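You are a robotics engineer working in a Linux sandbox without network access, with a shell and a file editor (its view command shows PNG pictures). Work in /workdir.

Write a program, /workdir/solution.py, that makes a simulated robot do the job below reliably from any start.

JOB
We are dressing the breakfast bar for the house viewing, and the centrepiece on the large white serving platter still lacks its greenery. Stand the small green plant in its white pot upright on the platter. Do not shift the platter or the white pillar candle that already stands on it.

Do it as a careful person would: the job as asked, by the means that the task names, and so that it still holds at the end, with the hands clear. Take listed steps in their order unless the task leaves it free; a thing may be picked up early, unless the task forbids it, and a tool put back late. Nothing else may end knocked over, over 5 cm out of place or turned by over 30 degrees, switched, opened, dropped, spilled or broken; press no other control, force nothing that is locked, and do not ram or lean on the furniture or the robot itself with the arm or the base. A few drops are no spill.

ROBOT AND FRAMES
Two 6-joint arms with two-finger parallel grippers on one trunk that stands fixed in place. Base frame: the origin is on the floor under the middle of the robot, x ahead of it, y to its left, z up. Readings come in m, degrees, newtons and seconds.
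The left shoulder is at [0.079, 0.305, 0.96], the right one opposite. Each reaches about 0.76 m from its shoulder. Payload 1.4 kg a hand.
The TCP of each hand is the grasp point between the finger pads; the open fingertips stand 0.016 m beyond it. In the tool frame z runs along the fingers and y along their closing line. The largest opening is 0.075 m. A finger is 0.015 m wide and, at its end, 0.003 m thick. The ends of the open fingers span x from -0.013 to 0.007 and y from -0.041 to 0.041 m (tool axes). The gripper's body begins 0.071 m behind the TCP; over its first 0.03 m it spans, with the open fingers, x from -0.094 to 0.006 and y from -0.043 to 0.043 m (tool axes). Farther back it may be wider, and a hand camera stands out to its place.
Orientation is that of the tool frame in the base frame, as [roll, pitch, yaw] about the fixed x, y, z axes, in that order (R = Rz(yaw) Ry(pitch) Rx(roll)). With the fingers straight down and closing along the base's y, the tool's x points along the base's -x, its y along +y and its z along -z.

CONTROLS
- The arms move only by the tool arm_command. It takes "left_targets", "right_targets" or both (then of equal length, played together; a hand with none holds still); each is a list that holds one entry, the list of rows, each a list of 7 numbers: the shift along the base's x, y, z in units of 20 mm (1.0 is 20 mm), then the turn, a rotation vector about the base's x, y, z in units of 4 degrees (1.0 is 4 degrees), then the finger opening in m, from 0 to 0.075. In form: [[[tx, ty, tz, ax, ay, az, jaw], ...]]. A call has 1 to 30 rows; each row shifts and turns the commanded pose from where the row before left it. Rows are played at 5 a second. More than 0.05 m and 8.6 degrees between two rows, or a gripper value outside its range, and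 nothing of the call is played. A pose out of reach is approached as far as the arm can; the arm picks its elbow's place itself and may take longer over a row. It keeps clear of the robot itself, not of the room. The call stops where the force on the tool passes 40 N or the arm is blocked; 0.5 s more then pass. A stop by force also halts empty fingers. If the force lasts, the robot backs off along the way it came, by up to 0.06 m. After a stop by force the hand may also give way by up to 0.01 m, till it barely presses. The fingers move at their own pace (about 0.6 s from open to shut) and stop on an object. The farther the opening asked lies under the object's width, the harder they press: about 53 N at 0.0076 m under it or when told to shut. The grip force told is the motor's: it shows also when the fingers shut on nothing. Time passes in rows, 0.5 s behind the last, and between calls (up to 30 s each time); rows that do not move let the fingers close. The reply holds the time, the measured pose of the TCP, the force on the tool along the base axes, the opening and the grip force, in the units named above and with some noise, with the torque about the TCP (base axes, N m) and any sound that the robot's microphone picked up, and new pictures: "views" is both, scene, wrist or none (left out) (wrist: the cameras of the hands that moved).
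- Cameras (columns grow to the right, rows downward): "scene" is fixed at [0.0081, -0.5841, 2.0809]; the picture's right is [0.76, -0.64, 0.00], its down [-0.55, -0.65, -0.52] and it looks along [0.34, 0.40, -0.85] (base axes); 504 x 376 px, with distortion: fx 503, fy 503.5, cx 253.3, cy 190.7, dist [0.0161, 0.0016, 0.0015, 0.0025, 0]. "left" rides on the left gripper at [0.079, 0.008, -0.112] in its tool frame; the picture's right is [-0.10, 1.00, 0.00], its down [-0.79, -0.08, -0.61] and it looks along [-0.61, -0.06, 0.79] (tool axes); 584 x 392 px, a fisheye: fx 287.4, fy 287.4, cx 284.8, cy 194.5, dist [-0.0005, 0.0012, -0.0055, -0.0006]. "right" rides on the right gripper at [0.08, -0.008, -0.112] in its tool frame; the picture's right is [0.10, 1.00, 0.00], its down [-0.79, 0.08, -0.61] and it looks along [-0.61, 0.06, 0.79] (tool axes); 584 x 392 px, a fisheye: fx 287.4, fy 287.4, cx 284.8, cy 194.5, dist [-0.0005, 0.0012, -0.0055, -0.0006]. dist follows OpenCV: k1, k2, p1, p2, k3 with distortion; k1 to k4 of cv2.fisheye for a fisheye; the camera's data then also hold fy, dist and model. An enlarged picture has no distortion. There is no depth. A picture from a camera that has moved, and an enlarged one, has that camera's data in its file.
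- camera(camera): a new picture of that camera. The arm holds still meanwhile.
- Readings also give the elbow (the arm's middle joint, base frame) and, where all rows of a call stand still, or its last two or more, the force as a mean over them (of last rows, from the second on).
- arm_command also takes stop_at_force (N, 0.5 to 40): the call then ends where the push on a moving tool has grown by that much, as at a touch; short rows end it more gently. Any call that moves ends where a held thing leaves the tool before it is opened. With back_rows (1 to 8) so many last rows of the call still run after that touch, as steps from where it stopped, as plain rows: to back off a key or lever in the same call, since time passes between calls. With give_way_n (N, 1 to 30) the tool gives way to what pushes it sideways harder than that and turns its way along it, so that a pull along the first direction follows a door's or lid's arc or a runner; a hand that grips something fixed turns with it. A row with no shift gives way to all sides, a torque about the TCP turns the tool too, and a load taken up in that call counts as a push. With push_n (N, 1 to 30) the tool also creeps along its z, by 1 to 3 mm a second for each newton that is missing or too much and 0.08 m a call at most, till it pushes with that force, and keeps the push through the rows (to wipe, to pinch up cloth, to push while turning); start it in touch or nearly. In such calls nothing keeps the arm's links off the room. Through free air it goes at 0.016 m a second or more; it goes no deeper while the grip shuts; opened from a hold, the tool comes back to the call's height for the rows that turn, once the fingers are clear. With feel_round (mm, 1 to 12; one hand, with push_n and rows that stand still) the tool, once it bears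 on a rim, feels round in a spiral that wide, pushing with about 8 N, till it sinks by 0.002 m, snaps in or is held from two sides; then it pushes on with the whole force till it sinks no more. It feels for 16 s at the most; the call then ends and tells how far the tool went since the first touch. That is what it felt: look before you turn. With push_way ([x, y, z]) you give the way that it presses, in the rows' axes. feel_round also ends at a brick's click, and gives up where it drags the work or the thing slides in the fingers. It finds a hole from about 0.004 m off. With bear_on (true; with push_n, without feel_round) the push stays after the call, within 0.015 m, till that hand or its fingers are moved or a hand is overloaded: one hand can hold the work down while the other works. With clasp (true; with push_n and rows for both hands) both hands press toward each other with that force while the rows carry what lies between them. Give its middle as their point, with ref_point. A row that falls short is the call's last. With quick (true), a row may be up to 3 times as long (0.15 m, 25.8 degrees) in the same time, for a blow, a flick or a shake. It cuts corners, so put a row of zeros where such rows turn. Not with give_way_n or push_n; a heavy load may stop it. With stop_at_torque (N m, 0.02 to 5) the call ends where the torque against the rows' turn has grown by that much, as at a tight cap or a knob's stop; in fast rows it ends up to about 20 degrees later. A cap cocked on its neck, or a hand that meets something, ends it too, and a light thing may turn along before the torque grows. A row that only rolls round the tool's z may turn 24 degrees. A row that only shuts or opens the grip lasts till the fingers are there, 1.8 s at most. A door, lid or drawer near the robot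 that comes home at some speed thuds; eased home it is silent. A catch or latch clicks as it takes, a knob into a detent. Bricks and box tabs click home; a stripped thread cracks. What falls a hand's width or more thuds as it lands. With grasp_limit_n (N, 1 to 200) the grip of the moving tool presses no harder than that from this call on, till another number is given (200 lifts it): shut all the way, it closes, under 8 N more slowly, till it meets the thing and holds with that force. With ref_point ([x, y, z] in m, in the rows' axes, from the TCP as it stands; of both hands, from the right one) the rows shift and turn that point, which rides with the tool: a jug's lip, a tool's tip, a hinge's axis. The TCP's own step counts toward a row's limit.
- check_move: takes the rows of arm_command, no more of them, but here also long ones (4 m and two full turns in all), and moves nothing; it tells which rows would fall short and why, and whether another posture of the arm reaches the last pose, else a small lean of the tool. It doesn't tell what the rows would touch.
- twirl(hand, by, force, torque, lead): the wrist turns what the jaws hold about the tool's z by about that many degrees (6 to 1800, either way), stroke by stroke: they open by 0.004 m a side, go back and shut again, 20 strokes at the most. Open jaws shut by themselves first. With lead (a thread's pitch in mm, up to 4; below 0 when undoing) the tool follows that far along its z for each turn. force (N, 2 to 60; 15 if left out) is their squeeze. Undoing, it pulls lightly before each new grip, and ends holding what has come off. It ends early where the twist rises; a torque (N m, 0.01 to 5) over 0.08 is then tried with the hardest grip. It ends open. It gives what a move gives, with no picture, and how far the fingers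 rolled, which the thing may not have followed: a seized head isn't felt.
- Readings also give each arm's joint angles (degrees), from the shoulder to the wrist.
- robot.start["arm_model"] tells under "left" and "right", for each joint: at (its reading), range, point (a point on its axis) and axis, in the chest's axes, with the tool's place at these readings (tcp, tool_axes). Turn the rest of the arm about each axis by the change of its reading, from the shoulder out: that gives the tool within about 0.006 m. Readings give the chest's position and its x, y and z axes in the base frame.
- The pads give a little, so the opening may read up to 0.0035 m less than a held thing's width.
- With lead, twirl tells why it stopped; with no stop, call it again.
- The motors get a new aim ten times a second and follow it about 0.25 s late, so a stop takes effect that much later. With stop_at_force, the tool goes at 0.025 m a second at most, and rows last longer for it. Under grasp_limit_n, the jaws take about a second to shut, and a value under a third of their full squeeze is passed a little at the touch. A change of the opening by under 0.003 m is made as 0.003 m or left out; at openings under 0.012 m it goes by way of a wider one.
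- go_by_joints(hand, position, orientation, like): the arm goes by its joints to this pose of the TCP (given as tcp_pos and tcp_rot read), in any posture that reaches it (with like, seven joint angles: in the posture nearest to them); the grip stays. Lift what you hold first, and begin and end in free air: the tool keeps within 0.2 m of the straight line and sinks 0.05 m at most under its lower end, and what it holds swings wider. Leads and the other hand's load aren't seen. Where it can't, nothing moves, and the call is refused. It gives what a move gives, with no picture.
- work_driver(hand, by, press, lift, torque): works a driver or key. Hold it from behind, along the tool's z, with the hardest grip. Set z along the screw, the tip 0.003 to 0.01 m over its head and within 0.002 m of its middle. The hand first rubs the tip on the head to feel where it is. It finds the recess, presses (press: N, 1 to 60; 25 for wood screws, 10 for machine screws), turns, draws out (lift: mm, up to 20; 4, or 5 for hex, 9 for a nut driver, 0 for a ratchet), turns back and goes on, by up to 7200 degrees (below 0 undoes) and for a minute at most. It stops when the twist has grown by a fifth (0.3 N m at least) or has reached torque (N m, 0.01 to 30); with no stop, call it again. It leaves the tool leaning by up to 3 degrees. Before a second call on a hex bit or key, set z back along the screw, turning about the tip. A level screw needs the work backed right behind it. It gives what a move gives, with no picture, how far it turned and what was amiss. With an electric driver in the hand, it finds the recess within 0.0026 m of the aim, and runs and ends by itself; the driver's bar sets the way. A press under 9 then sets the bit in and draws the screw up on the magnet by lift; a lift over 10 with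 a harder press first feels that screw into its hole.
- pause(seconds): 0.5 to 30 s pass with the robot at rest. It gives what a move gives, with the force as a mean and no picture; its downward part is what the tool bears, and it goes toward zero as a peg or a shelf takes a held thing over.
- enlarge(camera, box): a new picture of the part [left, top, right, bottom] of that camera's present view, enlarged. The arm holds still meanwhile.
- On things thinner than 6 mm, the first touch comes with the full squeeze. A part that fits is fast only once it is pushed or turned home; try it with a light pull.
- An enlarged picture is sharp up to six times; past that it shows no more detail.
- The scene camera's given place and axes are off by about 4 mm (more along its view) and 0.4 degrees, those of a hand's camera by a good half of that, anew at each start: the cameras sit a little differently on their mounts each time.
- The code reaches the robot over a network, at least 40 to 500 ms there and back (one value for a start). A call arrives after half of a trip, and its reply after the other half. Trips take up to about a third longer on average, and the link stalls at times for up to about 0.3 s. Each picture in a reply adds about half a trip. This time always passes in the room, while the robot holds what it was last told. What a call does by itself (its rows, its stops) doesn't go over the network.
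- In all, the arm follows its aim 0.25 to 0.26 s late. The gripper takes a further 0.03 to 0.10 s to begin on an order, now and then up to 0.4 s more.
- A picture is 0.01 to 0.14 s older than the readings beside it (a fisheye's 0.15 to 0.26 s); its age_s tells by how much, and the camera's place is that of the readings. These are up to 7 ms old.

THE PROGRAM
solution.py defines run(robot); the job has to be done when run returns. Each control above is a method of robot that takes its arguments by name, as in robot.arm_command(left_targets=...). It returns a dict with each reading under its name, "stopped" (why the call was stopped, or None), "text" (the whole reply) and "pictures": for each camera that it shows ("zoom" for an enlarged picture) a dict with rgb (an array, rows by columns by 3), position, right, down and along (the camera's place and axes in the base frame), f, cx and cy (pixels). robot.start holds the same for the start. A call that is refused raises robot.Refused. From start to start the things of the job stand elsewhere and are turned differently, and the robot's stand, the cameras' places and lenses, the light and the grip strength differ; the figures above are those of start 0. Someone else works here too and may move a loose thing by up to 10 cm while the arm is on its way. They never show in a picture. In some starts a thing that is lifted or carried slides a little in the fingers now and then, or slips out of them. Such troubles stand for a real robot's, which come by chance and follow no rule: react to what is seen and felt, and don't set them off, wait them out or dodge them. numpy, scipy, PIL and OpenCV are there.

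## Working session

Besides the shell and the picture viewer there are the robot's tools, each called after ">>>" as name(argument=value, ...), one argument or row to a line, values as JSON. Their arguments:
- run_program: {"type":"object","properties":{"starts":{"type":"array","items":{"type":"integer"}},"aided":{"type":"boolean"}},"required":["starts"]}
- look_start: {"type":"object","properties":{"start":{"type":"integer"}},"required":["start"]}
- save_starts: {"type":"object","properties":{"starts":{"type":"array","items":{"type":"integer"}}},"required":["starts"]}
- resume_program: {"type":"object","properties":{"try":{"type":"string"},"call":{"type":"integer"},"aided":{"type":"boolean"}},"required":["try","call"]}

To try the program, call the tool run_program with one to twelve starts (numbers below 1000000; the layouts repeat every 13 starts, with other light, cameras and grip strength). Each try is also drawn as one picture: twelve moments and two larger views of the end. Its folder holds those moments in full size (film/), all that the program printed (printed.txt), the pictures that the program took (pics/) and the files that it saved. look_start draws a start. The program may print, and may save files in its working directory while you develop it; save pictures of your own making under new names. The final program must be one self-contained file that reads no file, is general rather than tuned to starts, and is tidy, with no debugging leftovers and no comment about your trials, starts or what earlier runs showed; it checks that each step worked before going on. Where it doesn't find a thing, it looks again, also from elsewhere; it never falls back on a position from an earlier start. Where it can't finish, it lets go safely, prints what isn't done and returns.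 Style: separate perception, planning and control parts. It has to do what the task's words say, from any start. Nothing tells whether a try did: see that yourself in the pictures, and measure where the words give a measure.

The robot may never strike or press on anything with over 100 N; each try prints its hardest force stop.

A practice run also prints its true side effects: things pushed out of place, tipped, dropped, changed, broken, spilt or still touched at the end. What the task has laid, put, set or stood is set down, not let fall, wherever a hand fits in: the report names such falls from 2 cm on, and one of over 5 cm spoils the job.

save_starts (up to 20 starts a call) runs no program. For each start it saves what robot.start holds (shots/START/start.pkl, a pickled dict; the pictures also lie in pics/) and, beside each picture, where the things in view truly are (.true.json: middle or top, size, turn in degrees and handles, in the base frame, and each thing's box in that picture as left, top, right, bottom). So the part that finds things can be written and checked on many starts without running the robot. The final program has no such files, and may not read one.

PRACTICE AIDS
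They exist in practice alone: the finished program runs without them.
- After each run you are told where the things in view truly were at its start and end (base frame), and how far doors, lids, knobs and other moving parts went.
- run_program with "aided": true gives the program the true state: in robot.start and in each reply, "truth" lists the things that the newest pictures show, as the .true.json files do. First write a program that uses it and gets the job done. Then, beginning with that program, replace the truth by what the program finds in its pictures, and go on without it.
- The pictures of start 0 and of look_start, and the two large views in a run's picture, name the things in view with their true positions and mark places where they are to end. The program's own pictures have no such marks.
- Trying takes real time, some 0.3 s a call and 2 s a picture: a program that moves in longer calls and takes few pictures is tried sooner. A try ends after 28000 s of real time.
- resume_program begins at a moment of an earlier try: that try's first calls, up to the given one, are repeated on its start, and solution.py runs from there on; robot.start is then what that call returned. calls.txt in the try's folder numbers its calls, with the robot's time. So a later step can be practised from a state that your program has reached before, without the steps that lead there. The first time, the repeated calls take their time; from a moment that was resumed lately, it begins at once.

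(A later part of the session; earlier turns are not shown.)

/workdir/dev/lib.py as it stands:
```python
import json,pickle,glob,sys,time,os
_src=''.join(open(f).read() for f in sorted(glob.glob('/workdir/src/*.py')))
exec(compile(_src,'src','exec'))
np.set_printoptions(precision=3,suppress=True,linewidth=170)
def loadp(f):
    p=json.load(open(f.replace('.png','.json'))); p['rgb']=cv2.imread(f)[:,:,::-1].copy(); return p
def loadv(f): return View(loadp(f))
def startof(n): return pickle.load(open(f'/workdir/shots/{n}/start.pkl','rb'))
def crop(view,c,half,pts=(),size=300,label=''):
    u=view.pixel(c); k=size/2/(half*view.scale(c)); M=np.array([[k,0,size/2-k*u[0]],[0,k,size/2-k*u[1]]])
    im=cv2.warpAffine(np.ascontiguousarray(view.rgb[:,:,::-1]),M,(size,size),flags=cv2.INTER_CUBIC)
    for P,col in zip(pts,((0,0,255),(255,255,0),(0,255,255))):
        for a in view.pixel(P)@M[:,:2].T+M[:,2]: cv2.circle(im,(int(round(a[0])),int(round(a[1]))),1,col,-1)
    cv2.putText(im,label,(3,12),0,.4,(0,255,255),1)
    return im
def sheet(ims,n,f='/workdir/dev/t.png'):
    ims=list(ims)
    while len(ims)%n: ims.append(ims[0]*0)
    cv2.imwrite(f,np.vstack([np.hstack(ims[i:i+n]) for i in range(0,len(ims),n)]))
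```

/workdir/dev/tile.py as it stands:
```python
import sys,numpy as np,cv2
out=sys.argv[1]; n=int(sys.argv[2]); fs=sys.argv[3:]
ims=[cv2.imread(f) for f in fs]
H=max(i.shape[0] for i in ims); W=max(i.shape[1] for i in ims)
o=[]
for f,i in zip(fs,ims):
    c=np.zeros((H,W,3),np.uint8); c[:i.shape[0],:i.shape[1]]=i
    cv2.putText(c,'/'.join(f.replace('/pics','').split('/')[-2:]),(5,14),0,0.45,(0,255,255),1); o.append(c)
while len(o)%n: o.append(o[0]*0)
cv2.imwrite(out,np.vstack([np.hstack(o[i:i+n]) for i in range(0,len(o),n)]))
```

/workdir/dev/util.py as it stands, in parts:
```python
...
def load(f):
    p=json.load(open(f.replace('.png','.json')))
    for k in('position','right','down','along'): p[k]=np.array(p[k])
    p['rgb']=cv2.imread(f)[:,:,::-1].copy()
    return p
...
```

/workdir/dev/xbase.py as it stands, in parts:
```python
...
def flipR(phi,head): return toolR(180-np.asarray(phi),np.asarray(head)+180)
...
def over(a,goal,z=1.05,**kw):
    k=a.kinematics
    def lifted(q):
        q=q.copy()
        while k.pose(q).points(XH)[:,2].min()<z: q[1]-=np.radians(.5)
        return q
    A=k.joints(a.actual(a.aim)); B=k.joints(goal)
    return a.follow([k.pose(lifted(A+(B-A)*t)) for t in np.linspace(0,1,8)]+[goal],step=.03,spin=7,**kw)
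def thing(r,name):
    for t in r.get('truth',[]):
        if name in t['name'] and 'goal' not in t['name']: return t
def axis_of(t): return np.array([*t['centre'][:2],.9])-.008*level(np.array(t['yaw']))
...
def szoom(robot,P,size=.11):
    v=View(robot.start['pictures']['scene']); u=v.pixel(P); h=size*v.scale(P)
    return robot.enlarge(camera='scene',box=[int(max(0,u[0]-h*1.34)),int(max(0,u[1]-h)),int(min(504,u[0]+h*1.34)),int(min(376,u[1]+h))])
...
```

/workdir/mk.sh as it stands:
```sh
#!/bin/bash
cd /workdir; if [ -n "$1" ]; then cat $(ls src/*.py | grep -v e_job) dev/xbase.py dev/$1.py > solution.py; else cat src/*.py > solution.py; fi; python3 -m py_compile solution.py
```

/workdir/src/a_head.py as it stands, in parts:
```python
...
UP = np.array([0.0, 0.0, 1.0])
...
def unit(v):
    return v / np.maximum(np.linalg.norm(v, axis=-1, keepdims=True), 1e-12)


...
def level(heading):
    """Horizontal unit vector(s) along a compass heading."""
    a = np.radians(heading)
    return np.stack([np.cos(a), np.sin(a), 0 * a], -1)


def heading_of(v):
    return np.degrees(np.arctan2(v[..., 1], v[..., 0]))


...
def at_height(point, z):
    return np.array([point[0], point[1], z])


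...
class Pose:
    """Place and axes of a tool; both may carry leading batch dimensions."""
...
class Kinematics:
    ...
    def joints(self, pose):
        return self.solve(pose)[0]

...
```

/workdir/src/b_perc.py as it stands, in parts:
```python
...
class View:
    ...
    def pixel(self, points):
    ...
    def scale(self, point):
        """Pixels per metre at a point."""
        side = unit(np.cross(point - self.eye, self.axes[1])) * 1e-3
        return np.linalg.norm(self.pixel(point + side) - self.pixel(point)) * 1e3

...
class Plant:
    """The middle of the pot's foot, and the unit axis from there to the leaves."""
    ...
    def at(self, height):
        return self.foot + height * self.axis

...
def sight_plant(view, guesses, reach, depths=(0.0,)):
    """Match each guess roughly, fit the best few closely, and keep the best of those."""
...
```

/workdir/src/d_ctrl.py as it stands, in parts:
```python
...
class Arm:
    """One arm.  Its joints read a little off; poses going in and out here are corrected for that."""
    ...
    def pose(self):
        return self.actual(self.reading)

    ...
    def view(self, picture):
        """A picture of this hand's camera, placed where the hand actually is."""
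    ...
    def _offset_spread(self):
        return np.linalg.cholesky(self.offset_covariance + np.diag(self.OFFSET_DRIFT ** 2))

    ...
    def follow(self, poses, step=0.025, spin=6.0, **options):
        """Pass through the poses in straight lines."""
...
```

>>> run_program(
  starts=[20,21,24],
  aided=true,
)

```text
start 20: the program ran to its end; ended at 79 s after 63 calls; force stops 0; side effects: none; picture: runs/013_start20/film.png
truly, at the start (base frame, m): small pot plant middle [0.547, 0.161, 0.955], turned 84.0 degrees; serving platter middle [0.57, -0.17, 0.912], turned -90.0 degrees; pillar candle middle [0.57, -0.218, 0.964], turned -90.0 degrees; tealight middle [0.66, 0.19, 0.908], turned -90.0 degrees; coaster middle [0.66, 0.31, 0.903], turned -90.0 degrees; bar cupboard right door middle [0.388, 0.194, 0.492], turned to 0.0 degrees (shut 0.0, open 92.0)
truly, at the end (base frame, m): small pot plant middle [0.547, 0.161, 0.955], turned 84.0 degrees; serving platter middle [0.57, -0.17, 0.912], turned -90.0 degrees; pillar candle middle [0.57, -0.218, 0.964], turned -90.0 degrees; tealight middle [0.66, 0.19, 0.908], turned -90.0 degrees; coaster middle [0.66, 0.31, 0.903], turned -90.0 degrees; bar cupboard right door middle [0.388, 0.194, 0.492], turned to 0.0 degrees (shut 0.0, open 92.0); stone candle holder middle [0.784, -0.372, 0.962], turned -68.0 degrees
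truly, parts that move: bar cupboard right door turns from 0 (shut) to 92 (open) degrees: 0 at the start, 0 to 0 on the way, 0 at the end
[[-148.  -88.    2.  -88.    2. -118.]
 [ 173.  118.  175.   88.  178.  118.]] [0.3 0.3 0.1] [0.  0.  0.2]
{'stopped': None, 'text': 'right hand would fall short: row 1, 2 (row 1: joint 4 at its end (1 is at the shoulder); short by 0.011 m and 0.0 degrees; no clear posture reaches the last pose from here)', 'right hand would fall short': 'row 1, 2 (row 1: joint 4 at its end (1 is at the shoulder); short by 0.011 m and 0.0 degrees; no clear posture reaches the last pose from here)', 'truth': [{'name': 'small pot plant', 'centre': [0.547, 0.161, 0.955], 'size': [0.102, 0.092, 0.11], 'yaw': 84.0, 'tilt': 0, 'foot_top_z': [0.9, 1.01]}, {'name': 'serving platter', 'centre': [0.57, -0.17, 0.912], 'size': [0.27, 0.27, 0.024], 'yaw': -90.0, 'tilt': 0, 'foot_top_z': [0.9, 0.924]}, {'name': 'pillar candle', 'centre': [0.57, -0.218, 0.964], 'size': [0.068, 0.068, 0.119], 'yaw': -90.0, 'tilt': 0, 'foot_top_z': [0.905, 1.024]}, {'name': 'tealight', 'centre': [0.66, 0.19, 0.908], 'size': [0.038, 0.038, 0.017], 'yaw': -90.0, 'tilt': 0, 'foot_top_z': [0.9, 0.917]}, {'name': 'coaster', 'centre': [0.66, 0.31, 0.903], 'size': [0.1, 0.1, 0.006], 'yaw': -90.0, 'tilt': 0, 'foot_top_z': [0.9, 0.906]}, {'name': 'stone candle holder', 'centre': [0.784, -0.372, 0.962], 'size': [0.068, 0.077, 0.124], 'yaw': -68.0, 'tilt': 0, 'foot_top_z': [0.9, 1.024]}, {'name': 'bar cupboard right door', 'centre': [0.388, 0.194, 0.492], 'handles': [[0.355, 0.367, 0.74]], 'moves': 'turns', 'axis': [0.0, 0.0, 1.0], 'pivot': [0.38, -0.029, 0.12], 'now': 0.0, 'shut_open': [0.0, 92.0]}], 'pictures': {}}

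start 21: the program ran to its end; ended at 81 s after 63 calls; force stops 0; side effects: none; picture: runs/013_start21/film.png
truly, at the start (base frame, m): small pot plant middle [0.481, 0.025, 0.955], turned -147.0 degrees; serving platter middle [0.57, -0.22, 0.912], turned -90.0 degrees; pillar candle middle [0.57, -0.268, 0.964], turned -90.0 degrees; coaster middle [0.66, 0.26, 0.903], turned -90.0 degrees; tealight middle [0.66, 0.14, 0.908], turned -90.0 degrees
truly, at the end (base frame, m): small pot plant middle [0.481, 0.025, 0.955], turned -147.0 degrees; serving platter middle [0.57, -0.22, 0.912], turned -90.0 degrees; pillar candle middle [0.57, -0.268, 0.964], turned -90.0 degrees; coaster middle [0.66, 0.26, 0.903], turned -90.0 degrees; stone candle holder middle [0.784, -0.422, 0.962], turned -68.0 degrees; tealight middle [0.66, 0.14, 0.908], turned -90.0 degrees
[[-148.  -88.    2.  -88.    2. -118.]
 [ 173.  118.  175.   88.  178.  118.]] [0.3 0.3 0.1] [0.  0.  0.2]
{'stopped': None, 'text': 'right hand would fall short: row 1, 2 (row 1: joint 4 at its end (1 is at the shoulder); short by 0.011 m and 0.0 degrees; no clear posture reaches the last pose from here)', 'right hand would fall short': 'row 1, 2 (row 1: joint 4 at its end (1 is at the shoulder); short by 0.011 m and 0.0 degrees; no clear posture reaches the last pose from here)', 'truth': [{'name': 'small pot plant', 'centre': [0.481, 0.025, 0.955], 'size': [0.102, 0.092, 0.11], 'yaw': -147.0, 'tilt': 0, 'foot_top_z': [0.9, 1.01]}, {'name': 'serving platter', 'centre': [0.57, -0.22, 0.912], 'size': [0.27, 0.27, 0.024], 'yaw': -90.0, 'tilt': 0, 'foot_top_z': [0.9, 0.924]}, {'name': 'pillar candle', 'centre': [0.57, -0.268, 0.964], 'size': [0.068, 0.068, 0.119], 'yaw':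 -90.0, 'tilt': 0, 'foot_top_z': [0.905, 1.024]}, {'name': 'coaster', 'centre': [0.66, 0.26, 0.903], 'size': [0.1, 0.1, 0.006], 'yaw': -90.0, 'tilt': 0, 'foot_top_z': [0.9, 0.906]}, {'name': 'stone candle holder', 'centre': [0.784, -0.422, 0.962], 'size': [0.068, 0.077, 0.124], 'yaw': -68.0, 'tilt': 0, 'foot_top_z': [0.9, 1.024]}, {'name': 'tealight', 'centre': [0.66, 0.14, 0.908], 'size': [0.038, 0.038, 0.017], 'yaw': -90.0, 'tilt': 0, 'foot_top_z': [0.9, 0.917]}], 'pictures': {}}

start 24: the program ran to its end; ended at 82 s after 63 calls; force stops 0; side effects: none; picture: runs/013_start24/film.png
truly, at the start (base frame, m): small pot plant middle [0.515, 0.202, 0.955], turned -106.0 degrees; serving platter middle [0.57, -0.17, 0.912], turned -90.0 degrees; pillar candle middle [0.57, -0.218, 0.964], turned -90.0 degrees; coaster middle [0.66, 0.31, 0.903], turned -90.0 degrees; tealight middle [0.66, 0.19, 0.908], turned -90.0 degrees; teaspoon middle [0.715, 0.46, 0.907], turned -82.0 degrees; bar cupboard right door middle [0.388, 0.194, 0.492], turned to 0.0 degrees (shut 0.0, open 92.0)
truly, at the end (base frame, m): small pot plant middle [0.515, 0.202, 0.955], turned -106.0 degrees; serving platter middle [0.57, -0.17, 0.912], turned -90.0 degrees; pillar candle middle [0.57, -0.218, 0.964], turned -90.0 degrees; coaster middle [0.66, 0.31, 0.903], turned -90.0 degrees; tealight middle [0.66, 0.19, 0.908], turned -90.0 degrees; teaspoon middle [0.715, 0.46, 0.907], turned -82.0 degrees
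truly, parts that move: bar cupboard right door turns from 0 (shut) to 92 (open) degrees: 0 at the start, 0 to 0 on the way, 0 at the end
[[-148.  -88.    2.  -88.    2. -118.]
 [ 173.  118.  175.   88.  178.  118.]] [0.3 0.3 0.1] [0.  0.  0.2]
{'stopped': None, 'text': 'left hand would fall short: row 2 (row 2: joint 4 at its end (1 is at the shoulder); short by 0.4 m and 0.0 degrees; no clear posture reaches the last pose from here)', 'left hand would fall short': 'row 2 (row 2: joint 4 at its end (1 is at the shoulder); short by 0.4 m and 0.0 degrees; no clear posture reaches the last pose from here)', 'truth': [{'name': 'small pot plant', 'centre': [0.515, 0.202, 0.955], 'size': [0.102, 0.092, 0.11], 'yaw': -106.0, 'tilt': 0, 'foot_top_z': [0.9, 1.01]}, {'name': 'serving platter', 'centre': [0.57, -0.17, 0.912], 'size': [0.27, 0.27, 0.024], 'yaw': -90.0, 'tilt': 0, 'foot_top_z': [0.9, 0.924]}, {'name': 'pillar candle', 'centre': [0.57, -0.218, 0.964], 'size': [0.068, 0.068, 0.119], 'yaw': -90.0, 'tilt': 0, 'foot_top_z': [0.905, 1.024]}, {'name': 'coaster', 'centre': [0.66, 0.31, 0.903], 'size': [0.1, 0.1, 0.006], 'yaw': -90.0, 'tilt': 0, 'foot_top_z': [0.9, 0.906]}, {'name': 'tealight', 'centre': [0.66, 0.19, 0.908], 'size': [0.038, 0.038, 0.017], 'yaw': -90.0, 'tilt': 0, 'foot_top_z': [0.9, 0.917]}, {'name': 'teaspoon', 'centre': [0.715, 0.46, 0.907], 'size': [0.14, 0.029, 0.014], 'yaw': -82.0, 'tilt': 0, 'foot_top_z': [0.9, 0.914], 'handles': [[0.712, 0.479, 0.907]]}], 'pictures': {}}
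```

```bash
cd /workdir; cat > dev/t8.py <<'EOF'
from lib import *
np.set_printoptions(precision=2)
for n in(20,21,24):
    hand,L=pickle.load(open(f'runs/013_start{n}/log.pkl','rb'))
    q0,c0,c,q=(np.degrees([l[i] for l in L]) for i in range(4)); st=np.array([l[4] for l in L])
    print(n,hand,'q range',q.min(0),q.max(0),'cmd min',c.min(0))
    E=np.array([l[5] for l in L])*1000; print(' cart err mean',E.mean(0),'sd',E.std(0))
    for j in range(6):
        f=lambda x:np.clip(q0[:,j],c[:,j]+x[0],c[:,j]+x[1])-q[:,j]
        r=least_squares(f,[-.3,.3],loss='soft_l1',f_scale=.1); 
        mv=np.abs(q[:,j]-q0[:,j])>.15; e=(q-c)[:,j]*np.sign(q-q0)[:,j]
        print('  j',j,'band',r.x,'rms',r.fun.std().round(2),'raw',(q-c)[:,j].std().round(2),'| lag moving',np.sort(e[mv])[::max(1,mv.sum()//8)])
EOF
python3 dev/t8.py
```

```text
20 right q range [ -3.24  11.25  66.82  81.85 107.21 -57.45] [  3.77  20.29  78.3   87.83 107.6  -50.19] cmd min [  23.87   33.62   15.03   82.23  132.12 -110.59]
 cart err mean [-149.04 -160.93  -39.  ] sd [1.86 1.11 2.76]
  j 0 band [-26.09   0.3 ] rms 0.75 raw 0.83 | lag moving [-27.   -25.86 -25.5  -25.08 -24.46  24.35  25.17  25.46  26.04  27.27]
  j 1 band [-54.18   0.3 ] rms 1.02 raw 5.5 | lag moving [-37.92 -36.54 -34.85 -27.53 -22.29  22.93  26.49  35.45  36.54]
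  j 2 band [ -0.3  108.49] rms 1.96 raw 10.92 | lag moving [-55.91 -53.45 -41.48 -33.54  26.4   33.98  52.16  54.21  55.25]
  j 3 band [-17.53   2.13] rms 1.23 raw 5.83 | lag moving [-16.59 -14.61 -14.27 -13.39  -2.94   0.38   3.92  14.06  15.59]
  j 4 band [-27.03   0.3 ] rms 0.05 raw 0.32 | lag moving [-25.86  24.89]
  j 5 band [ -0.3  108.49] rms 0.86 raw 0.79 | lag moving [-56.11 -55.39 -54.44 -54.06 -53.71 -52.59  53.56  53.81  54.4   54.99]
21 right q range [ -3.53  11.42  65.75  81.51 107.08 -58.1 ] [  3.66  20.22  77.88  88.04 107.74 -50.8 ] cmd min [  23.89   33.61   13.78   82.24  132.12 -110.58]
 cart err mean [-147.82 -161.77  -38.62] sd [1.67 0.99 2.89]
  j 0 band [-26.17   0.3 ] rms 0.77 raw 0.86 | lag moving [-27.35 -26.08 -25.56 -25.31 -24.68  24.53  25.41  25.65  27.17]
  j 1 band [-54.18   0.3 ] rms 1.04 raw 5.81 | lag moving [-38.66 -36.55 -35.26 -28.23 -24.02  21.64  22.87  26.39  35.63  36.43]
  j 2 band [-0.3  60.97] rms 1.99 raw 11.49 | lag moving [-57.24 -55.   -53.21 -36.21  24.97  28.73  35.25  54.1   55.58  56.98]
  j 3 band [-16.89   0.16] rms 1.22 raw 6.09 | lag moving [-17.27 -15.75 -14.81 -14.04  -5.81  -0.34   4.09  14.63  15.88  16.95]
  j 4 band [-27.03   0.3 ] rms 0.07 raw 0.23 | lag moving [-25.63 -25.2   24.82  25.08]
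  j 5 band [-0.3  55.01] rms 0.69 raw 0.81 | lag moving [-55.62 -54.87 -54.03 -53.62 -53.12 -52.18  53.07  53.39  53.64  54.16]
24 left q range [-21.54   8.82  67.83  79.1   72.74  30.23] [-14.43  17.47  80.14  87.79  73.26  37.52] cmd min [-23.98  33.7   15.26  82.03  46.83 103.8 ]
 cart err mean [-160.94   -7.01  -40.31] sd [1.5  1.86 3.12]
  j 0 band [-0.3   6.66] rms 0.98 raw 0.55 | lag moving [-4.26 -4.01 -3.73 -3.5  -2.75  2.38  2.92  3.47  3.61  4.05]
  j 1 band [-54.18   0.3 ] rms 0.93 raw 4.57 | lag moving [-38.73 -38.26 -37.87 -31.52 -27.64  26.46  28.41  35.98  36.6   37.76]
  j 2 band [-0.3  81.33] rms 1.72 raw 9.47 | lag moving [-55.74 -53.74 -39.6  -32.25  32.78  37.56  53.21  54.55  56.03]
  j 3 band [-27.03   0.3 ] rms 1.28 raw 5.44 | lag moving [-17.99 -16.29 -15.45 -10.84  -6.25   1.24   6.33  16.    16.47]
  j 4 band [-0.3  27.03] rms 0.08 raw 0.21 | lag moving [-26.01  25.3   25.31]
  j 5 band [-108.49    0.3 ] rms 0.94 raw 0.37 | lag moving [-74.13 -73.88 -73.76 -73.54 -73.38  72.86  72.95  73.12]
```

```bash
cd /workdir; cat > dev/exp10.py <<'EOF'
def run(robot):
    s=robot.start; rng=np.random.default_rng(1); L=[]
    hand='left'
    a=Arm(robot,hand); k=a.kinematics
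    a.follow([Pose(at_height(a.pose.p-[.02,0,0],1.0),a.pose.R)])
    G=np.array([.52,.42,1.0])
    h=heading_of(G-k.root)-61
    over(a,Pose(G,flipR(46,h)),rest=2,z=.97)
    p=G.copy()
    for i in range(70):
        d=unit(rng.normal(size=3))*rng.choice([.003,.006,.012,.025]); p=p+d; p=G+(p-G)*.8
        q0=k.joints(a.reading); c0=k.joints(a.aim); step=rng.choice([.004,.01])
        a.follow([Pose(p,flipR(46,h))],step=step)
        L.append((q0,c0,k.joints(a.aim),k.joints(a.reading),step,a.reading.p-a.aim.p,np.array(a.reply[hand+'_force']),a.reply[hand+'_joint angles']))
    pickle.dump((hand,L),open('log.pkl','wb'))
EOF
./mk.sh exp10; sed -i 's/(20,21,24)/(34,35,38)/; s/013_/014_/' dev/t8.py
```

```text
(no output)
```

>>> run_program(
  starts=[34,35,38],
  aided=true,
)

```text
start 34: the program ran to its end; ended at 119 s after 72 calls; force stops 0; side effects: none; picture: runs/014_start34/film.png
truly, at the start (base frame, m): small pot plant middle [0.481, 0.025, 0.955], turned -147.0 degrees; serving platter middle [0.57, -0.22, 0.912], turned -90.0 degrees; pillar candle middle [0.57, -0.268, 0.964], turned -90.0 degrees; coaster middle [0.66, 0.26, 0.903], turned -90.0 degrees; teaspoon middle [0.715, 0.41, 0.907], turned -82.0 degrees; tealight middle [0.66, 0.14, 0.908], turned -90.0 degrees
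truly, at the end (base frame, m): small pot plant middle [0.481, 0.025, 0.955], turned -147.0 degrees; serving platter middle [0.57, -0.22, 0.912], turned -90.0 degrees; pillar candle middle [0.57, -0.268, 0.964], turned -90.0 degrees; teaspoon middle [0.715, 0.41, 0.907], turned -82.0 degrees; coaster middle [0.66, 0.26, 0.903], turned -90.0 degrees; sugar bowl lid middle [0.78, 0.52, 0.976], turned -90.0 degrees; sugar bowl middle [0.78, 0.52, 0.932], turned -90.0 degrees; mug middle [0.83, 0.37, 0.947], turned -70.0 degrees; tealight middle [0.66, 0.14, 0.908], turned -90.0 degrees; mug middle [0.82, 0.23, 0.947], turned -120.0 degrees; slice of bread middle [0.704, 0.75, 0.913]; side plate middle [0.705, 0.75, 0.91], turned -90.0 degrees

start 35: the program ran to its end; ended at 105 s after 72 calls; force stops 0; side effects: none; picture: runs/014_start35/film.png
truly, at the start (base frame, m): small pot plant middle [0.472, 0.019, 0.955], turned -92.0 degrees; serving platter middle [0.57, -0.27, 0.912], turned -90.0 degrees; pillar candle middle [0.57, -0.318, 0.964], turned -90.0 degrees; coaster middle [0.66, 0.21, 0.903], turned -90.0 degrees; teaspoon middle [0.715, 0.36, 0.907], turned -82.0 degrees; bar cupboard left door middle [0.388, 0.544, 0.492], turned to 0.0 degrees (shut 0.0, open 92.0)
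truly, at the end (base frame, m): small pot plant middle [0.472, 0.019, 0.955], turned -92.0 degrees; serving platter middle [0.57, -0.27, 0.912], turned -90.0 degrees; pillar candle middle [0.57, -0.318, 0.964], turned -90.0 degrees; teaspoon middle [0.715, 0.36, 0.907], turned -82.0 degrees; coaster middle [0.66, 0.21, 0.903], turned -90.0 degrees; sugar bowl lid middle [0.78, 0.47, 0.976], turned -90.0 degrees; sugar bowl middle [0.78, 0.47, 0.932], turned -90.0 degrees; mug middle [0.83, 0.32, 0.947], turned -70.0 degrees; slice of bread middle [0.704, 0.7, 0.913]; side plate middle [0.705, 0.7, 0.91], turned -90.0 degrees; tealight middle [0.66, 0.09, 0.908], turned -90.0 degrees; kettle switch middle [0.883, 0.533, 0.938], turned to 0.0 degrees (shut 0.0, open 14.0); mug middle [0.82, 0.18, 0.947], turned -120.0 degrees
truly, parts that move: bar cupboard left door turns from 0 (shut) to 92 (open) degrees: 0 at the start, 0 to 0 on the way, 0 at the end; kettle switch turns from 0 (shut) to 14 (open) degrees: 0 at the start, 0 to 0 on the way, 0 at the end

start 38: the program ran to its end; ended at 101 s after 72 calls; force stops 0; side effects: none; picture: runs/014_start38/film.png
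truly, at the start (base frame, m): small pot plant middle [0.542, 0.068, 0.955], turned -18.0 degrees; serving platter middle [0.57, -0.27, 0.912], turned -90.0 degrees; pillar candle middle [0.57, -0.318, 0.964], turned -90.0 degrees; coaster middle [0.66, 0.21, 0.903], turned -90.0 degrees; teaspoon middle [0.715, 0.36, 0.907], turned -82.0 degrees; bar cupboard left door middle [0.388, 0.544, 0.492], turned to 0.0 degrees (shut 0.0, open 92.0)
truly, at the end (base frame, m): small pot plant middle [0.542, 0.068, 0.955], turned -18.0 degrees; serving platter middle [0.57, -0.27, 0.912], turned -90.0 degrees; pillar candle middle [0.57, -0.318, 0.964], turned -90.0 degrees; teaspoon middle [0.715, 0.36, 0.907], turned -82.0 degrees; sugar bowl lid middle [0.78, 0.47, 0.976], turned -90.0 degrees; coaster middle [0.66, 0.21, 0.903], turned -90.0 degrees; sugar bowl middle [0.78, 0.47, 0.932], turned -90.0 degrees; mug middle [0.83, 0.32, 0.947], turned -70.0 degrees; slice of bread middle [0.704, 0.7, 0.913]; side plate middle [0.705, 0.7, 0.91], turned -90.0 degrees; tealight middle [0.66, 0.09, 0.908], turned -90.0 degrees; kettle switch middle [0.883, 0.533, 0.938], turned to 0.0 degrees (shut 0.0, open 14.0); mug middle [0.82, 0.18, 0.947], turned -120.0 degrees
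truly, parts that move: bar cupboard left door turns from 0 (shut) to 92 (open) degrees: 0 at the start, 0 to 0 on the way, 0 at the end; kettle switch turns from 0 (shut) to 14 (open) degrees: 0 at the start, 0 to 0 on the way, 0 at the end
```

```bash
cd /workdir; python3 dev/t8.py
```

```text
34 left q range [-34.35  27.19  61.87  54.71  47.1  102.92] [-30.34  40.17  86.2   67.83  47.36 108.11] cmd min [-34.54  26.2   61.67  54.09  46.69 102.54]
 cart err mean [ 0.36  0.3  -1.97] sd [1.35 1.29 3.79]
  j 0 band [-0.16  0.21] rms 0.09 raw 0.18 | lag moving [-0.36 -0.3  -0.26 -0.21 -0.18 -0.16 -0.14 -0.11 -0.01]
  j 1 band [-0.38  1.03] rms 0.12 raw 0.62 | lag moving [-1.31 -1.06 -1.02 -0.97 -0.82 -0.42 -0.38 -0.29]
  j 2 band [-0.64  0.2 ] rms 0.19 raw 0.43 | lag moving [-0.92 -0.78 -0.67 -0.52 -0.45 -0.27 -0.17 -0.11  0.18]
  j 3 band [-0.16  0.4 ] rms 0.15 raw 0.3 | lag moving [-0.82 -0.54 -0.43 -0.36 -0.31 -0.26 -0.17 -0.12  0.03]
  j 4 band [-0.3   0.72] rms 0.05 raw 0.19 | lag moving [-0.43]
  j 5 band [-0.24  0.33] rms 0.09 raw 0.28 | lag moving [-0.52 -0.4  -0.34 -0.32 -0.3  -0.27 -0.21 -0.17 -0.14]
35 left q range [-34.34  27.4   62.11  54.78  46.99 102.76] [-30.53  40.2   86.08  67.7   47.26 107.83] cmd min [-34.56  26.22  61.52  54.18  46.69 102.54]
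 cart err mean [ 0.12  0.5  -2.21] sd [1.42 1.5  3.76]
  j 0 band [-0.29  0.15] rms 0.09 raw 0.21 | lag moving [-0.38 -0.34 -0.27 -0.25 -0.18 -0.14 -0.11 -0.08  0.02]
  j 1 band [-0.29  1.17] rms 0.14 raw 0.65 | lag moving [-1.36 -1.24 -1.15 -1.   -0.96 -0.4  -0.31 -0.15  0.33]
  j 2 band [-0.77  0.05] rms 0.25 raw 0.46 | lag moving [-1.21 -0.91 -0.77 -0.62 -0.53 -0.38 -0.05  0.07  0.45]
  j 3 band [0.1 0.6] rms 0.17 raw 0.3 | lag moving [-0.94 -0.69 -0.61 -0.53 -0.44 -0.11  0.15  0.23  0.51]
  j 4 band [-0.36  0.41] rms 0.04 raw 0.21 | lag moving [-0.42]
  j 5 band [-0.52  0.17] rms 0.1 raw 0.31 | lag moving [-0.64 -0.55 -0.48 -0.43 -0.37 -0.27 -0.21 -0.15 -0.02  0.05]
38 left q range [-34.14  27.25  61.83  54.95  47.34 102.72] [-30.23  40.15  85.81  68.15  47.53 108.01] cmd min [-34.51  26.2   61.62  54.15  46.69 102.54]
 cart err mean [ 0.15 -0.21 -1.62] sd [1.4  1.28 3.8 ]
  j 0 band [-0.06  0.27] rms 0.08 raw 0.17 | lag moving [-0.44 -0.36 -0.26 -0.19 -0.15 -0.12 -0.03  0.03]
  j 1 band [-0.4   1.07] rms 0.13 raw 0.66 | lag moving [-1.28 -1.12 -1.05 -0.88 -0.67 -0.53 -0.39 -0.29 -0.23]
  j 2 band [-0.93  0.03] rms 0.18 raw 0.48 | lag moving [-1.31 -1.02 -0.92 -0.74 -0.37 -0.15 -0.01  0.14  0.37]
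  j 3 band [0.21 0.74] rms 0.17 raw 0.29 | lag moving [-1.1  -0.8  -0.76 -0.6  -0.39  0.13  0.28  0.36  0.8 ]
  j 4 band [-0.3   0.72] rms 0.04 raw 0.19 | lag moving []
  j 5 band [-0.39  0.1 ] rms 0.09 raw 0.25 | lag moving [-0.52 -0.45 -0.39 -0.36 -0.25 -0.19 -0.08 -0.02  0.01]
```

```bash
cd /workdir; ls runs/012_start8/pics | grep png | tr '\n' ' '; cat runs/012_start8/calls.txt | tr '\n' ';'; python3 dev/tile.py dev/t.png 3 runs/012_start8/pics/0{12,15,17}_*.png runs/012_start8/pics/0{18,21,22}_*.png runs/012_start8/pics/0{25,26}_*.png runs/012_start23/pics/022_zoom.png
```

```text
000_left.png 000_right.png 000_scene.png 002_scene.png 003_scene.png 004_right.png 005_zoom.png 007_right.png 008_zoom.png 009_right.png 010_right.png 012_right.png 013_right.png 014_zoom.png 015_right.png 017_zoom.png 018_right.png 019_zoom.png 020_right.png 022_right.png 023_right.png 024_right.png 025_zoom.png 026_right.png 028_right.png 029_right.png 031_zoom.png 1 1.8 s arm_command;2 8.5 s arm_command;3 10.7 s arm_command;4 10.8 s camera;5 10.8 s enlarge;6 12.4 s arm_command;7 12.5 s camera;8 12.6 s enlarge;9 14.4 s arm_command;10 15.9 s arm_command;11 17.3 s arm_command;12 18.5 s arm_command;13 18.6 s enlarge;14 21.6 s arm_command;15 21.7 s enlarge;16 23.4 s arm_command;17 23.5 s enlarge;18 28.1 s arm_command;19 29.9 s arm_command;20 31.3 s arm_command;21 32.6 s arm_command;22 32.7 s enlarge;23 34.1 s arm_command;24 35.7 s arm_command;25 40.0 s arm_command;26 40.1 s enlarge;[ WARN:0@0.047] global loadsave.cpp:275 findDecoder imread_('runs/012_start8/pics/021_*.png'): can't open/read file: check file path/integrity
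[ WARN:0@0.073] global loadsave.cpp:275 findDecoder imread_('runs/012_start23/pics/022_zoom.png'): can't open/read file: check file path/integrity
Traceback (most recent call last):
  File "/workdir/dev/tile.py", line 4, in <module>
    H=max(i.shape[0] for i in ims); W=max(i.shape[1] for i in ims)
  File "/workdir/dev/tile.py", line 4, in <genexpr>
    H=max(i.shape[0] for i in ims); W=max(i.shape[1] for i in ims)
          ^^^^^^^
AttributeError: 'NoneType' object has no attribute 'shape'
```

View /workdir/dev/t.png

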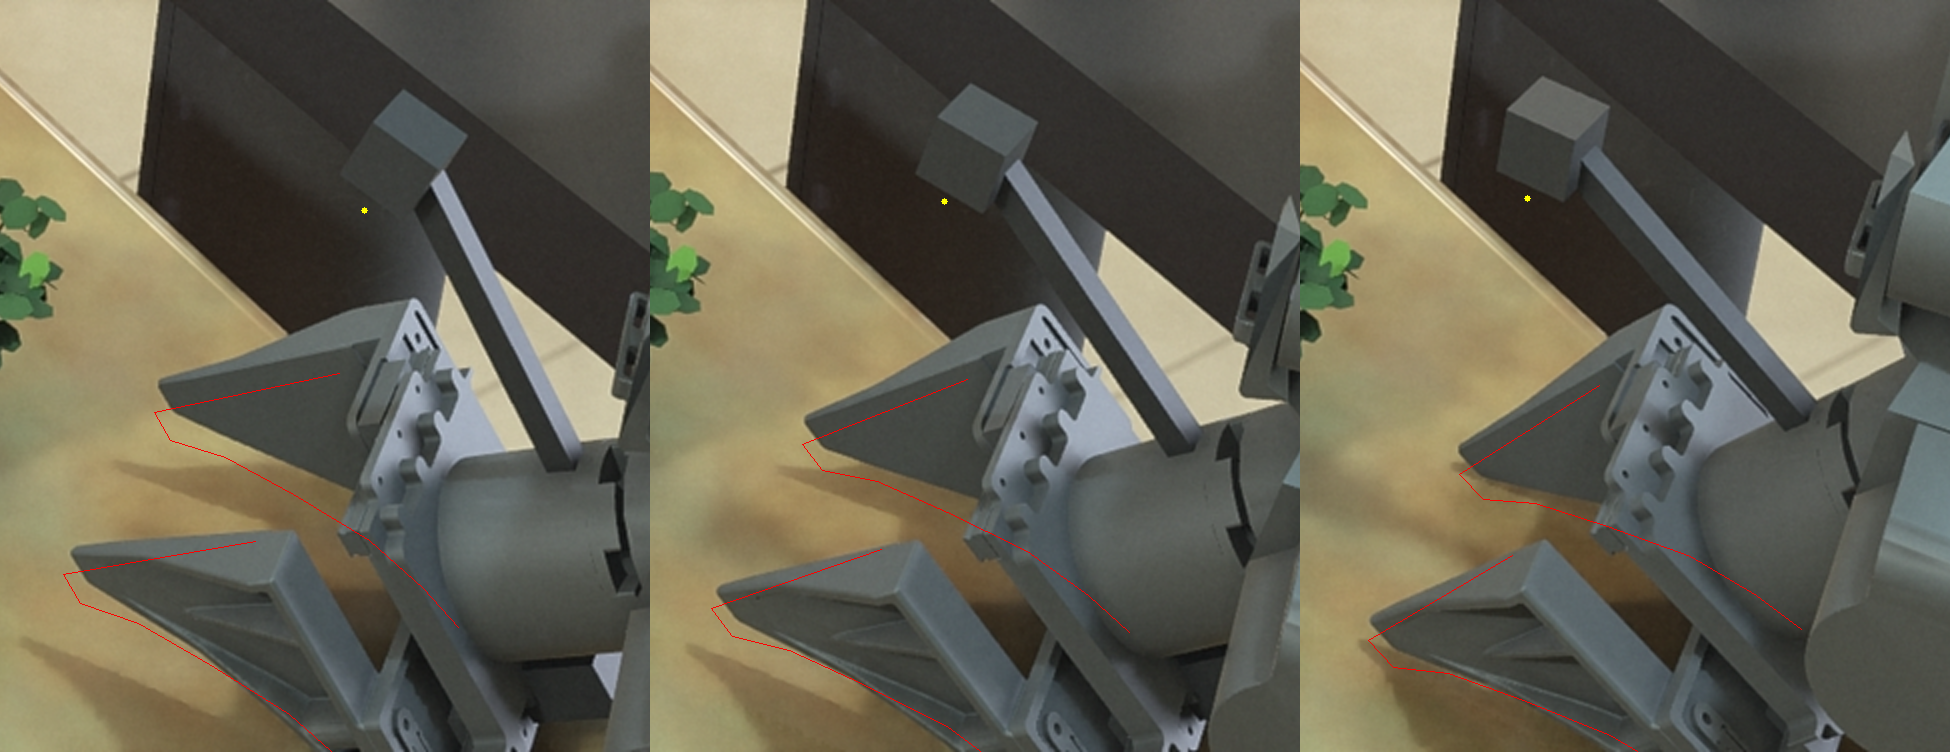

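```bash
cd /workdir; python3 dev/tile.py dev/t.png 3 runs/012_start8/pics/0{14,17,18}_*.png runs/012_start8/pics/0{20,24,25}_*.png runs/012_start8/pics/0{29,31}_*.png $(ls runs/012_start23/pics/*zoom.png | tail -2 | head -1)
```

```text
(no output)
```

View /workdir/dev/t.png

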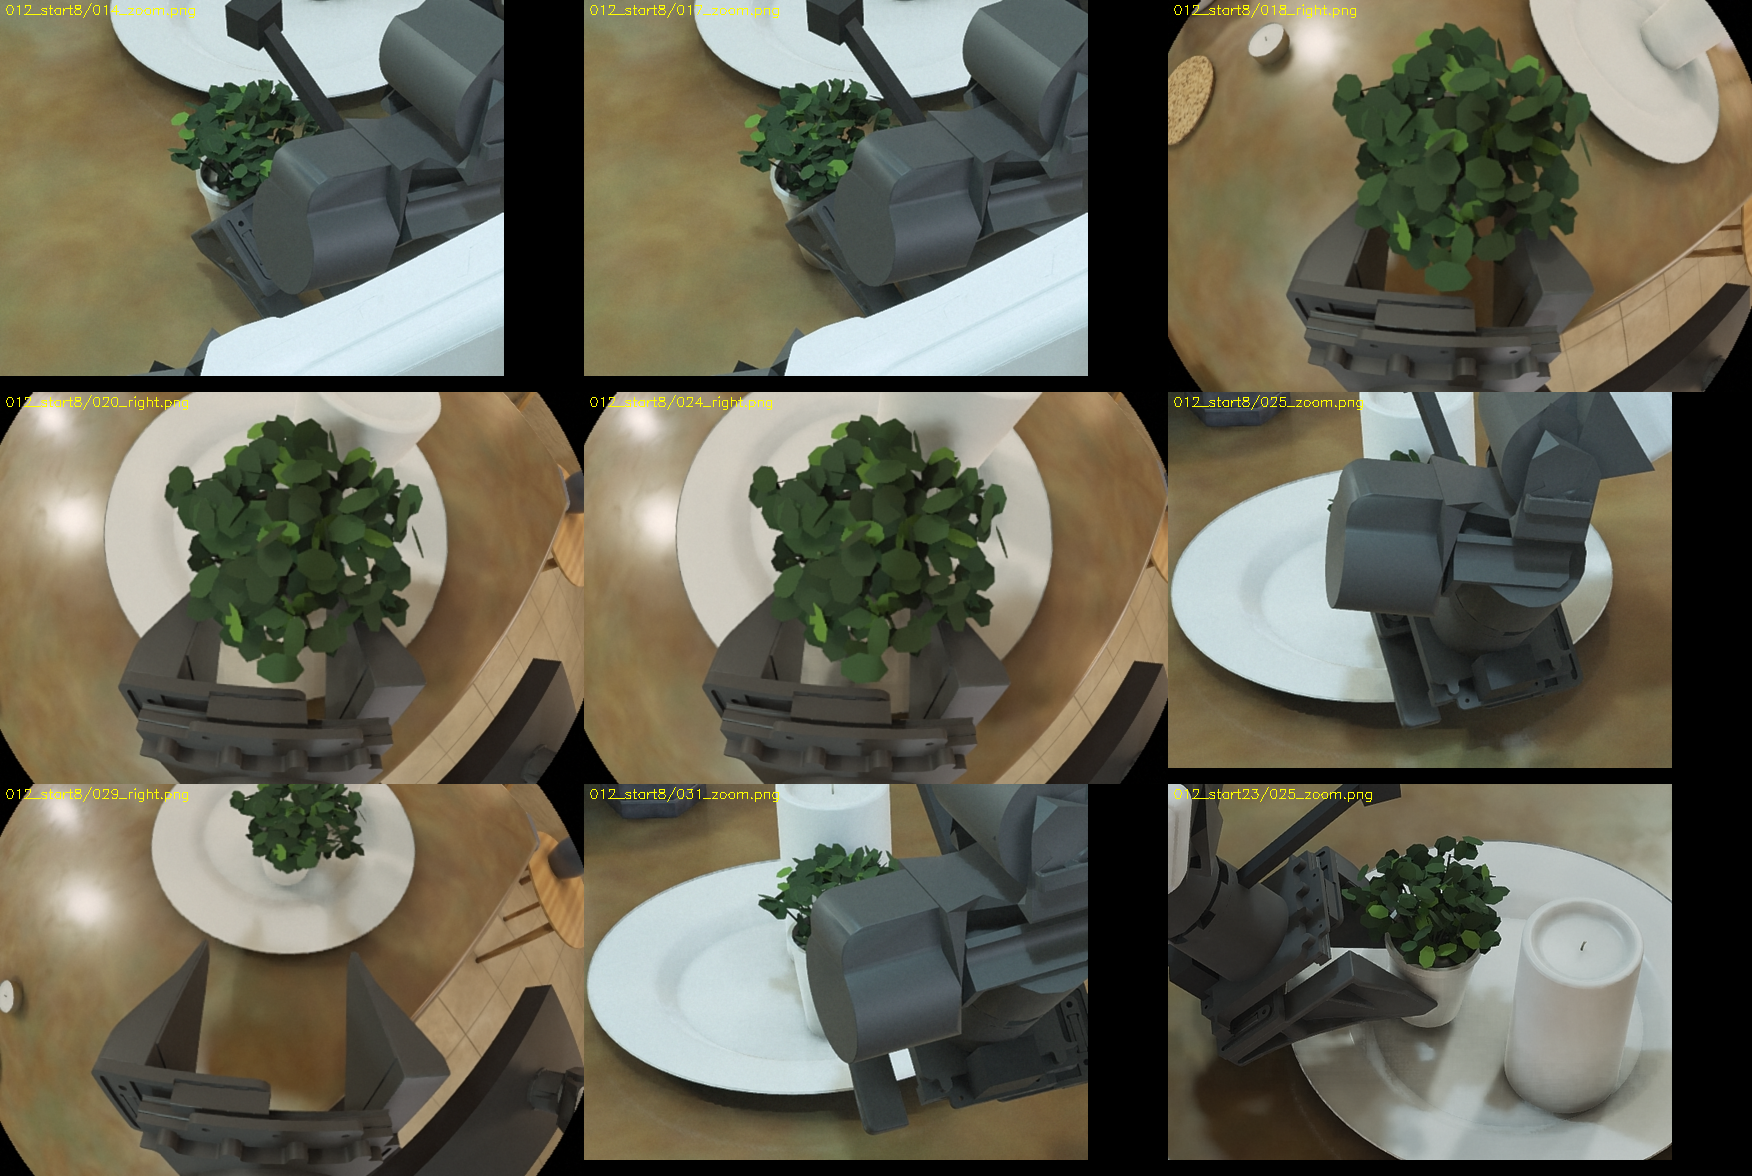

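```bash
cd /workdir; cat > dev/exp11.py <<'EOF'
def run(robot):
    s=robot.start
    G=axis_of(thing(s,'small pot'))
    a=Arm(robot,'right'); k=a.kinematics; rad=heading_of(G-a.kinematics.root)
    h=rad-61; f=level(h); l=np.cross(UP,f)
    a.follow([Pose(at_height(a.pose.p-[.02,0,0],1.0),a.pose.R)])
    P=Pose(G-.12*f+.085*UP,flipR(44,h))
    over(a,P,rest=2,views='scene')
    if thing(a.reply,'small pot')['tilt']>10: print('TIPPED'); szoom(robot,np.array(thing(a.reply,'small pot')['centre'])); return
    v=a.view(robot.camera(camera='right')['pictures']['right']); c=G+.03*UP; u=v.pixel(c); hh=.07*v.scale(c)
    box=[int(max(0,u[0]-hh)),int(max(0,u[1]-hh)),int(min(584,u[0]+hh)),int(min(392,u[1]+hh))]
    pl=Plant(G,UP)
    def look():
        nonlocal pl
        z=robot.enlarge(camera='right',box=box)
        s=sight_plant(a.view(z['pictures']['zoom']),[pl],.025,depths=(-.012,0,.012))
        sp=a._offset_spread(); off=sp@s.camera_draw
        # pot in the frame of the reading
        A=k.pose(k.joints(a.reading)+off); loc=A.R.T@(s.thing.at(.03)-A.p); W=a.reading.p+a.reading.R@loc
        pl=s.thing
        return np.array([(W-c)@f,(W-c)@l,(W-c)[2]])*1000,np.degrees(off),s.matched
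    print('first',*look())
    q=k.joints(P)
    for j in range(6):
        o=[]
        for sg in(1,-1):
            d=np.zeros(6); d[j]=np.radians(2.5 if j<3 else 5)*sg
            a.follow([k.pose(q+d),P],rest=3,step=.01,spin=2); o.append(look())
        print('j',j,o[0][0],o[1][0],'diff',o[0][0]-o[1][0],'off',o[0][1],o[1][1],'%.2f'%min(o[0][2],o[1][2]))
EOF
./mk.sh exp11
```

```text
(no output)
```

>>> run_program(
  starts=[22,8],
  aided=true,
)

```text
start 22: the program ran to its end; ended at 54 s after 29 calls; force stops 0; side effects: pot plant tipped; picture: runs/015_start22/film.png
truly, at the start (base frame, m): small pot plant middle [0.472, 0.019, 0.955], turned -92.0 degrees; serving platter middle [0.57, -0.27, 0.912], turned -90.0 degrees; pillar candle middle [0.57, -0.318, 0.964], turned -90.0 degrees; coaster middle [0.66, 0.21, 0.903], turned -90.0 degrees; teaspoon middle [0.715, 0.36, 0.907], turned -82.0 degrees; bar cupboard left door middle [0.388, 0.544, 0.492], turned to 0.0 degrees (shut 0.0, open 92.0)
truly, at the end (base frame, m): small pot plant middle [0.491, -0.086, 0.933], turned -133.0 degrees; serving platter middle [0.57, -0.27, 0.912], turned -90.0 degrees; pillar candle middle [0.57, -0.318, 0.964], turned -90.0 degrees; tealight middle [0.66, 0.09, 0.908], turned -90.0 degrees; coaster middle [0.66, 0.21, 0.903], turned -90.0 degrees; teaspoon middle [0.715, 0.36, 0.907], turned -82.0 degrees; bar cupboard left door middle [0.388, 0.544, 0.492], turned to 0.0 degrees (shut 0.0, open 92.0)
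truly, parts that move: bar cupboard left door turns from 0 (shut) to 92 (open) degrees: 0 at the start, 0 to 0 on the way, 0 at the end
first [ 13.4 -21.5   9.4] [ 0.1  0.6  0.3 -0.3 -0.8 -0.4] 0.9615384615384616
j 0 [ 17.5 -22.7   4.7] [ 39.8 -31.2   6.2] diff [-22.4   8.5  -1.6] off [ 0.   0.4  0.3  0.5 -0.2 -0.4] [ 0.1  0.1  0.1 -0.1 -1.  -0.1] 0.13
j 1 [ 57.6 -38.4   8.1] [ 79.2 -51.1  10.4] diff [-21.5  12.7  -2.4] off [ 0.1  0.1  0.1 -0.1 -1.2 -0.1] [ 0.1  0.1  0.1 -0.3 -1.5 -0.1] 0.15
j 2 [ 97.7 -60.8  10.9] [104.6 -63.1   4.8] diff [-6.9  2.4  6.2] off [ 0.1  0.1  0.  -0.4 -1.5  0. ] [ 0.   0.   0.  -0.1 -0.7 -0. ] 0.08
j 3 [108.7 -65.7   3. ] [ 84.8 -93.9  -5.6] diff [23.9 28.3  8.6] off [ 0.   0.   0.  -0.1 -0.4 -0. ] [ 0.  -0.1 -0.1 -0.6  0.9 -0.6] 0.10
j 4 [ 70.3 -98.   -4.1] [ 72.  -93.6   0.8] diff [-1.8 -4.3 -4.9] off [-0.  -0.  -0.  -0.   0.6 -0.4] [-0.   0.   0.   0.1 -0.1  0. ] 0.19
j 5 [ 70.3 -93.6   1.1] [ 70.5 -93.1   1.8] diff [-0.1 -0.5 -0.7] off [-0.   0.  -0.  -0.1 -0.1  0.1] [-0.   0.   0.  -0.  -0.2  0. ] 0.19

start 8: the program ran to its end; ended at 43 s after 29 calls; force stops 0; side effects: none; picture: runs/015_start8/film.png
truly, at the start (base frame, m): small pot plant middle [0.481, 0.025, 0.955], turned -147.0 degrees; serving platter middle [0.57, -0.22, 0.912], turned -90.0 degrees; pillar candle middle [0.57, -0.268, 0.964], turned -90.0 degrees; coaster middle [0.66, 0.26, 0.903], turned -90.0 degrees; teaspoon middle [0.715, 0.41, 0.907], turned -82.0 degrees; tealight middle [0.66, 0.14, 0.908], turned -90.0 degrees
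truly, at the end (base frame, m): small pot plant middle [0.481, 0.025, 0.955], turned -147.0 degrees; serving platter middle [0.57, -0.22, 0.912], turned -90.0 degrees; pillar candle middle [0.57, -0.268, 0.964], turned -90.0 degrees; tealight middle [0.66, 0.14, 0.908], turned -90.0 degrees; coaster middle [0.66, 0.26, 0.903], turned -90.0 degrees; teaspoon middle [0.715, 0.41, 0.907], turned -82.0 degrees
first [-6.   5.9 12.8] [-0.1  0.4  0.3  0.6 -1.8 -0.4] 0.9038461538461539
j 0 [-5.5  5.6 13.1] [-7.6  6.9 13.1] diff [ 2.1 -1.3 -0. ] off [-0.   0.5  0.3  0.5 -1.7 -0.4] [-0.   0.5  0.3  0.5 -1.6 -0.3] 0.88
j 1 [-7.9  6.4 13.9] [-7.2  6.4 13.2] diff [-0.7 -0.   0.7] off [-0.   0.6  0.3  0.3 -1.7 -0.3] [-0.   0.4  0.3  0.5 -1.9 -0.4] 0.88
j 2 [-7.8  6.7 13.5] [-7.4  6.4 13.7] diff [-0.4  0.2 -0.2] off [-0.   0.5  0.3  0.4 -1.8 -0.3] [-0.   0.5  0.3  0.5 -1.8 -0.3] 0.92
j 3 [-7.1  6.2 13.5] [-6.8  6.1 13.4] diff [-0.3  0.1  0.2] off [ 0.   0.5  0.3  0.4 -1.8 -0.3] [ 0.   0.5  0.3  0.5 -1.6 -0.3] 0.90
j 4 [-7.4  6.7 13.2] [-7.5  6.5 13.8] diff [ 0.1  0.2 -0.5] off [-0.   0.5  0.3  0.4 -1.6 -0.3] [-0.   0.5  0.3  0.4 -1.8 -0.3] 0.90
j 5 [-7.2  6.4 13.4] [-6.9  6.2 13.1] diff [-0.2  0.2  0.3] off [-0.   0.4  0.3  0.4 -1.8 -0.3] [ 0.   0.5  0.3  0.5 -1.7 -0.4] 0.90
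```

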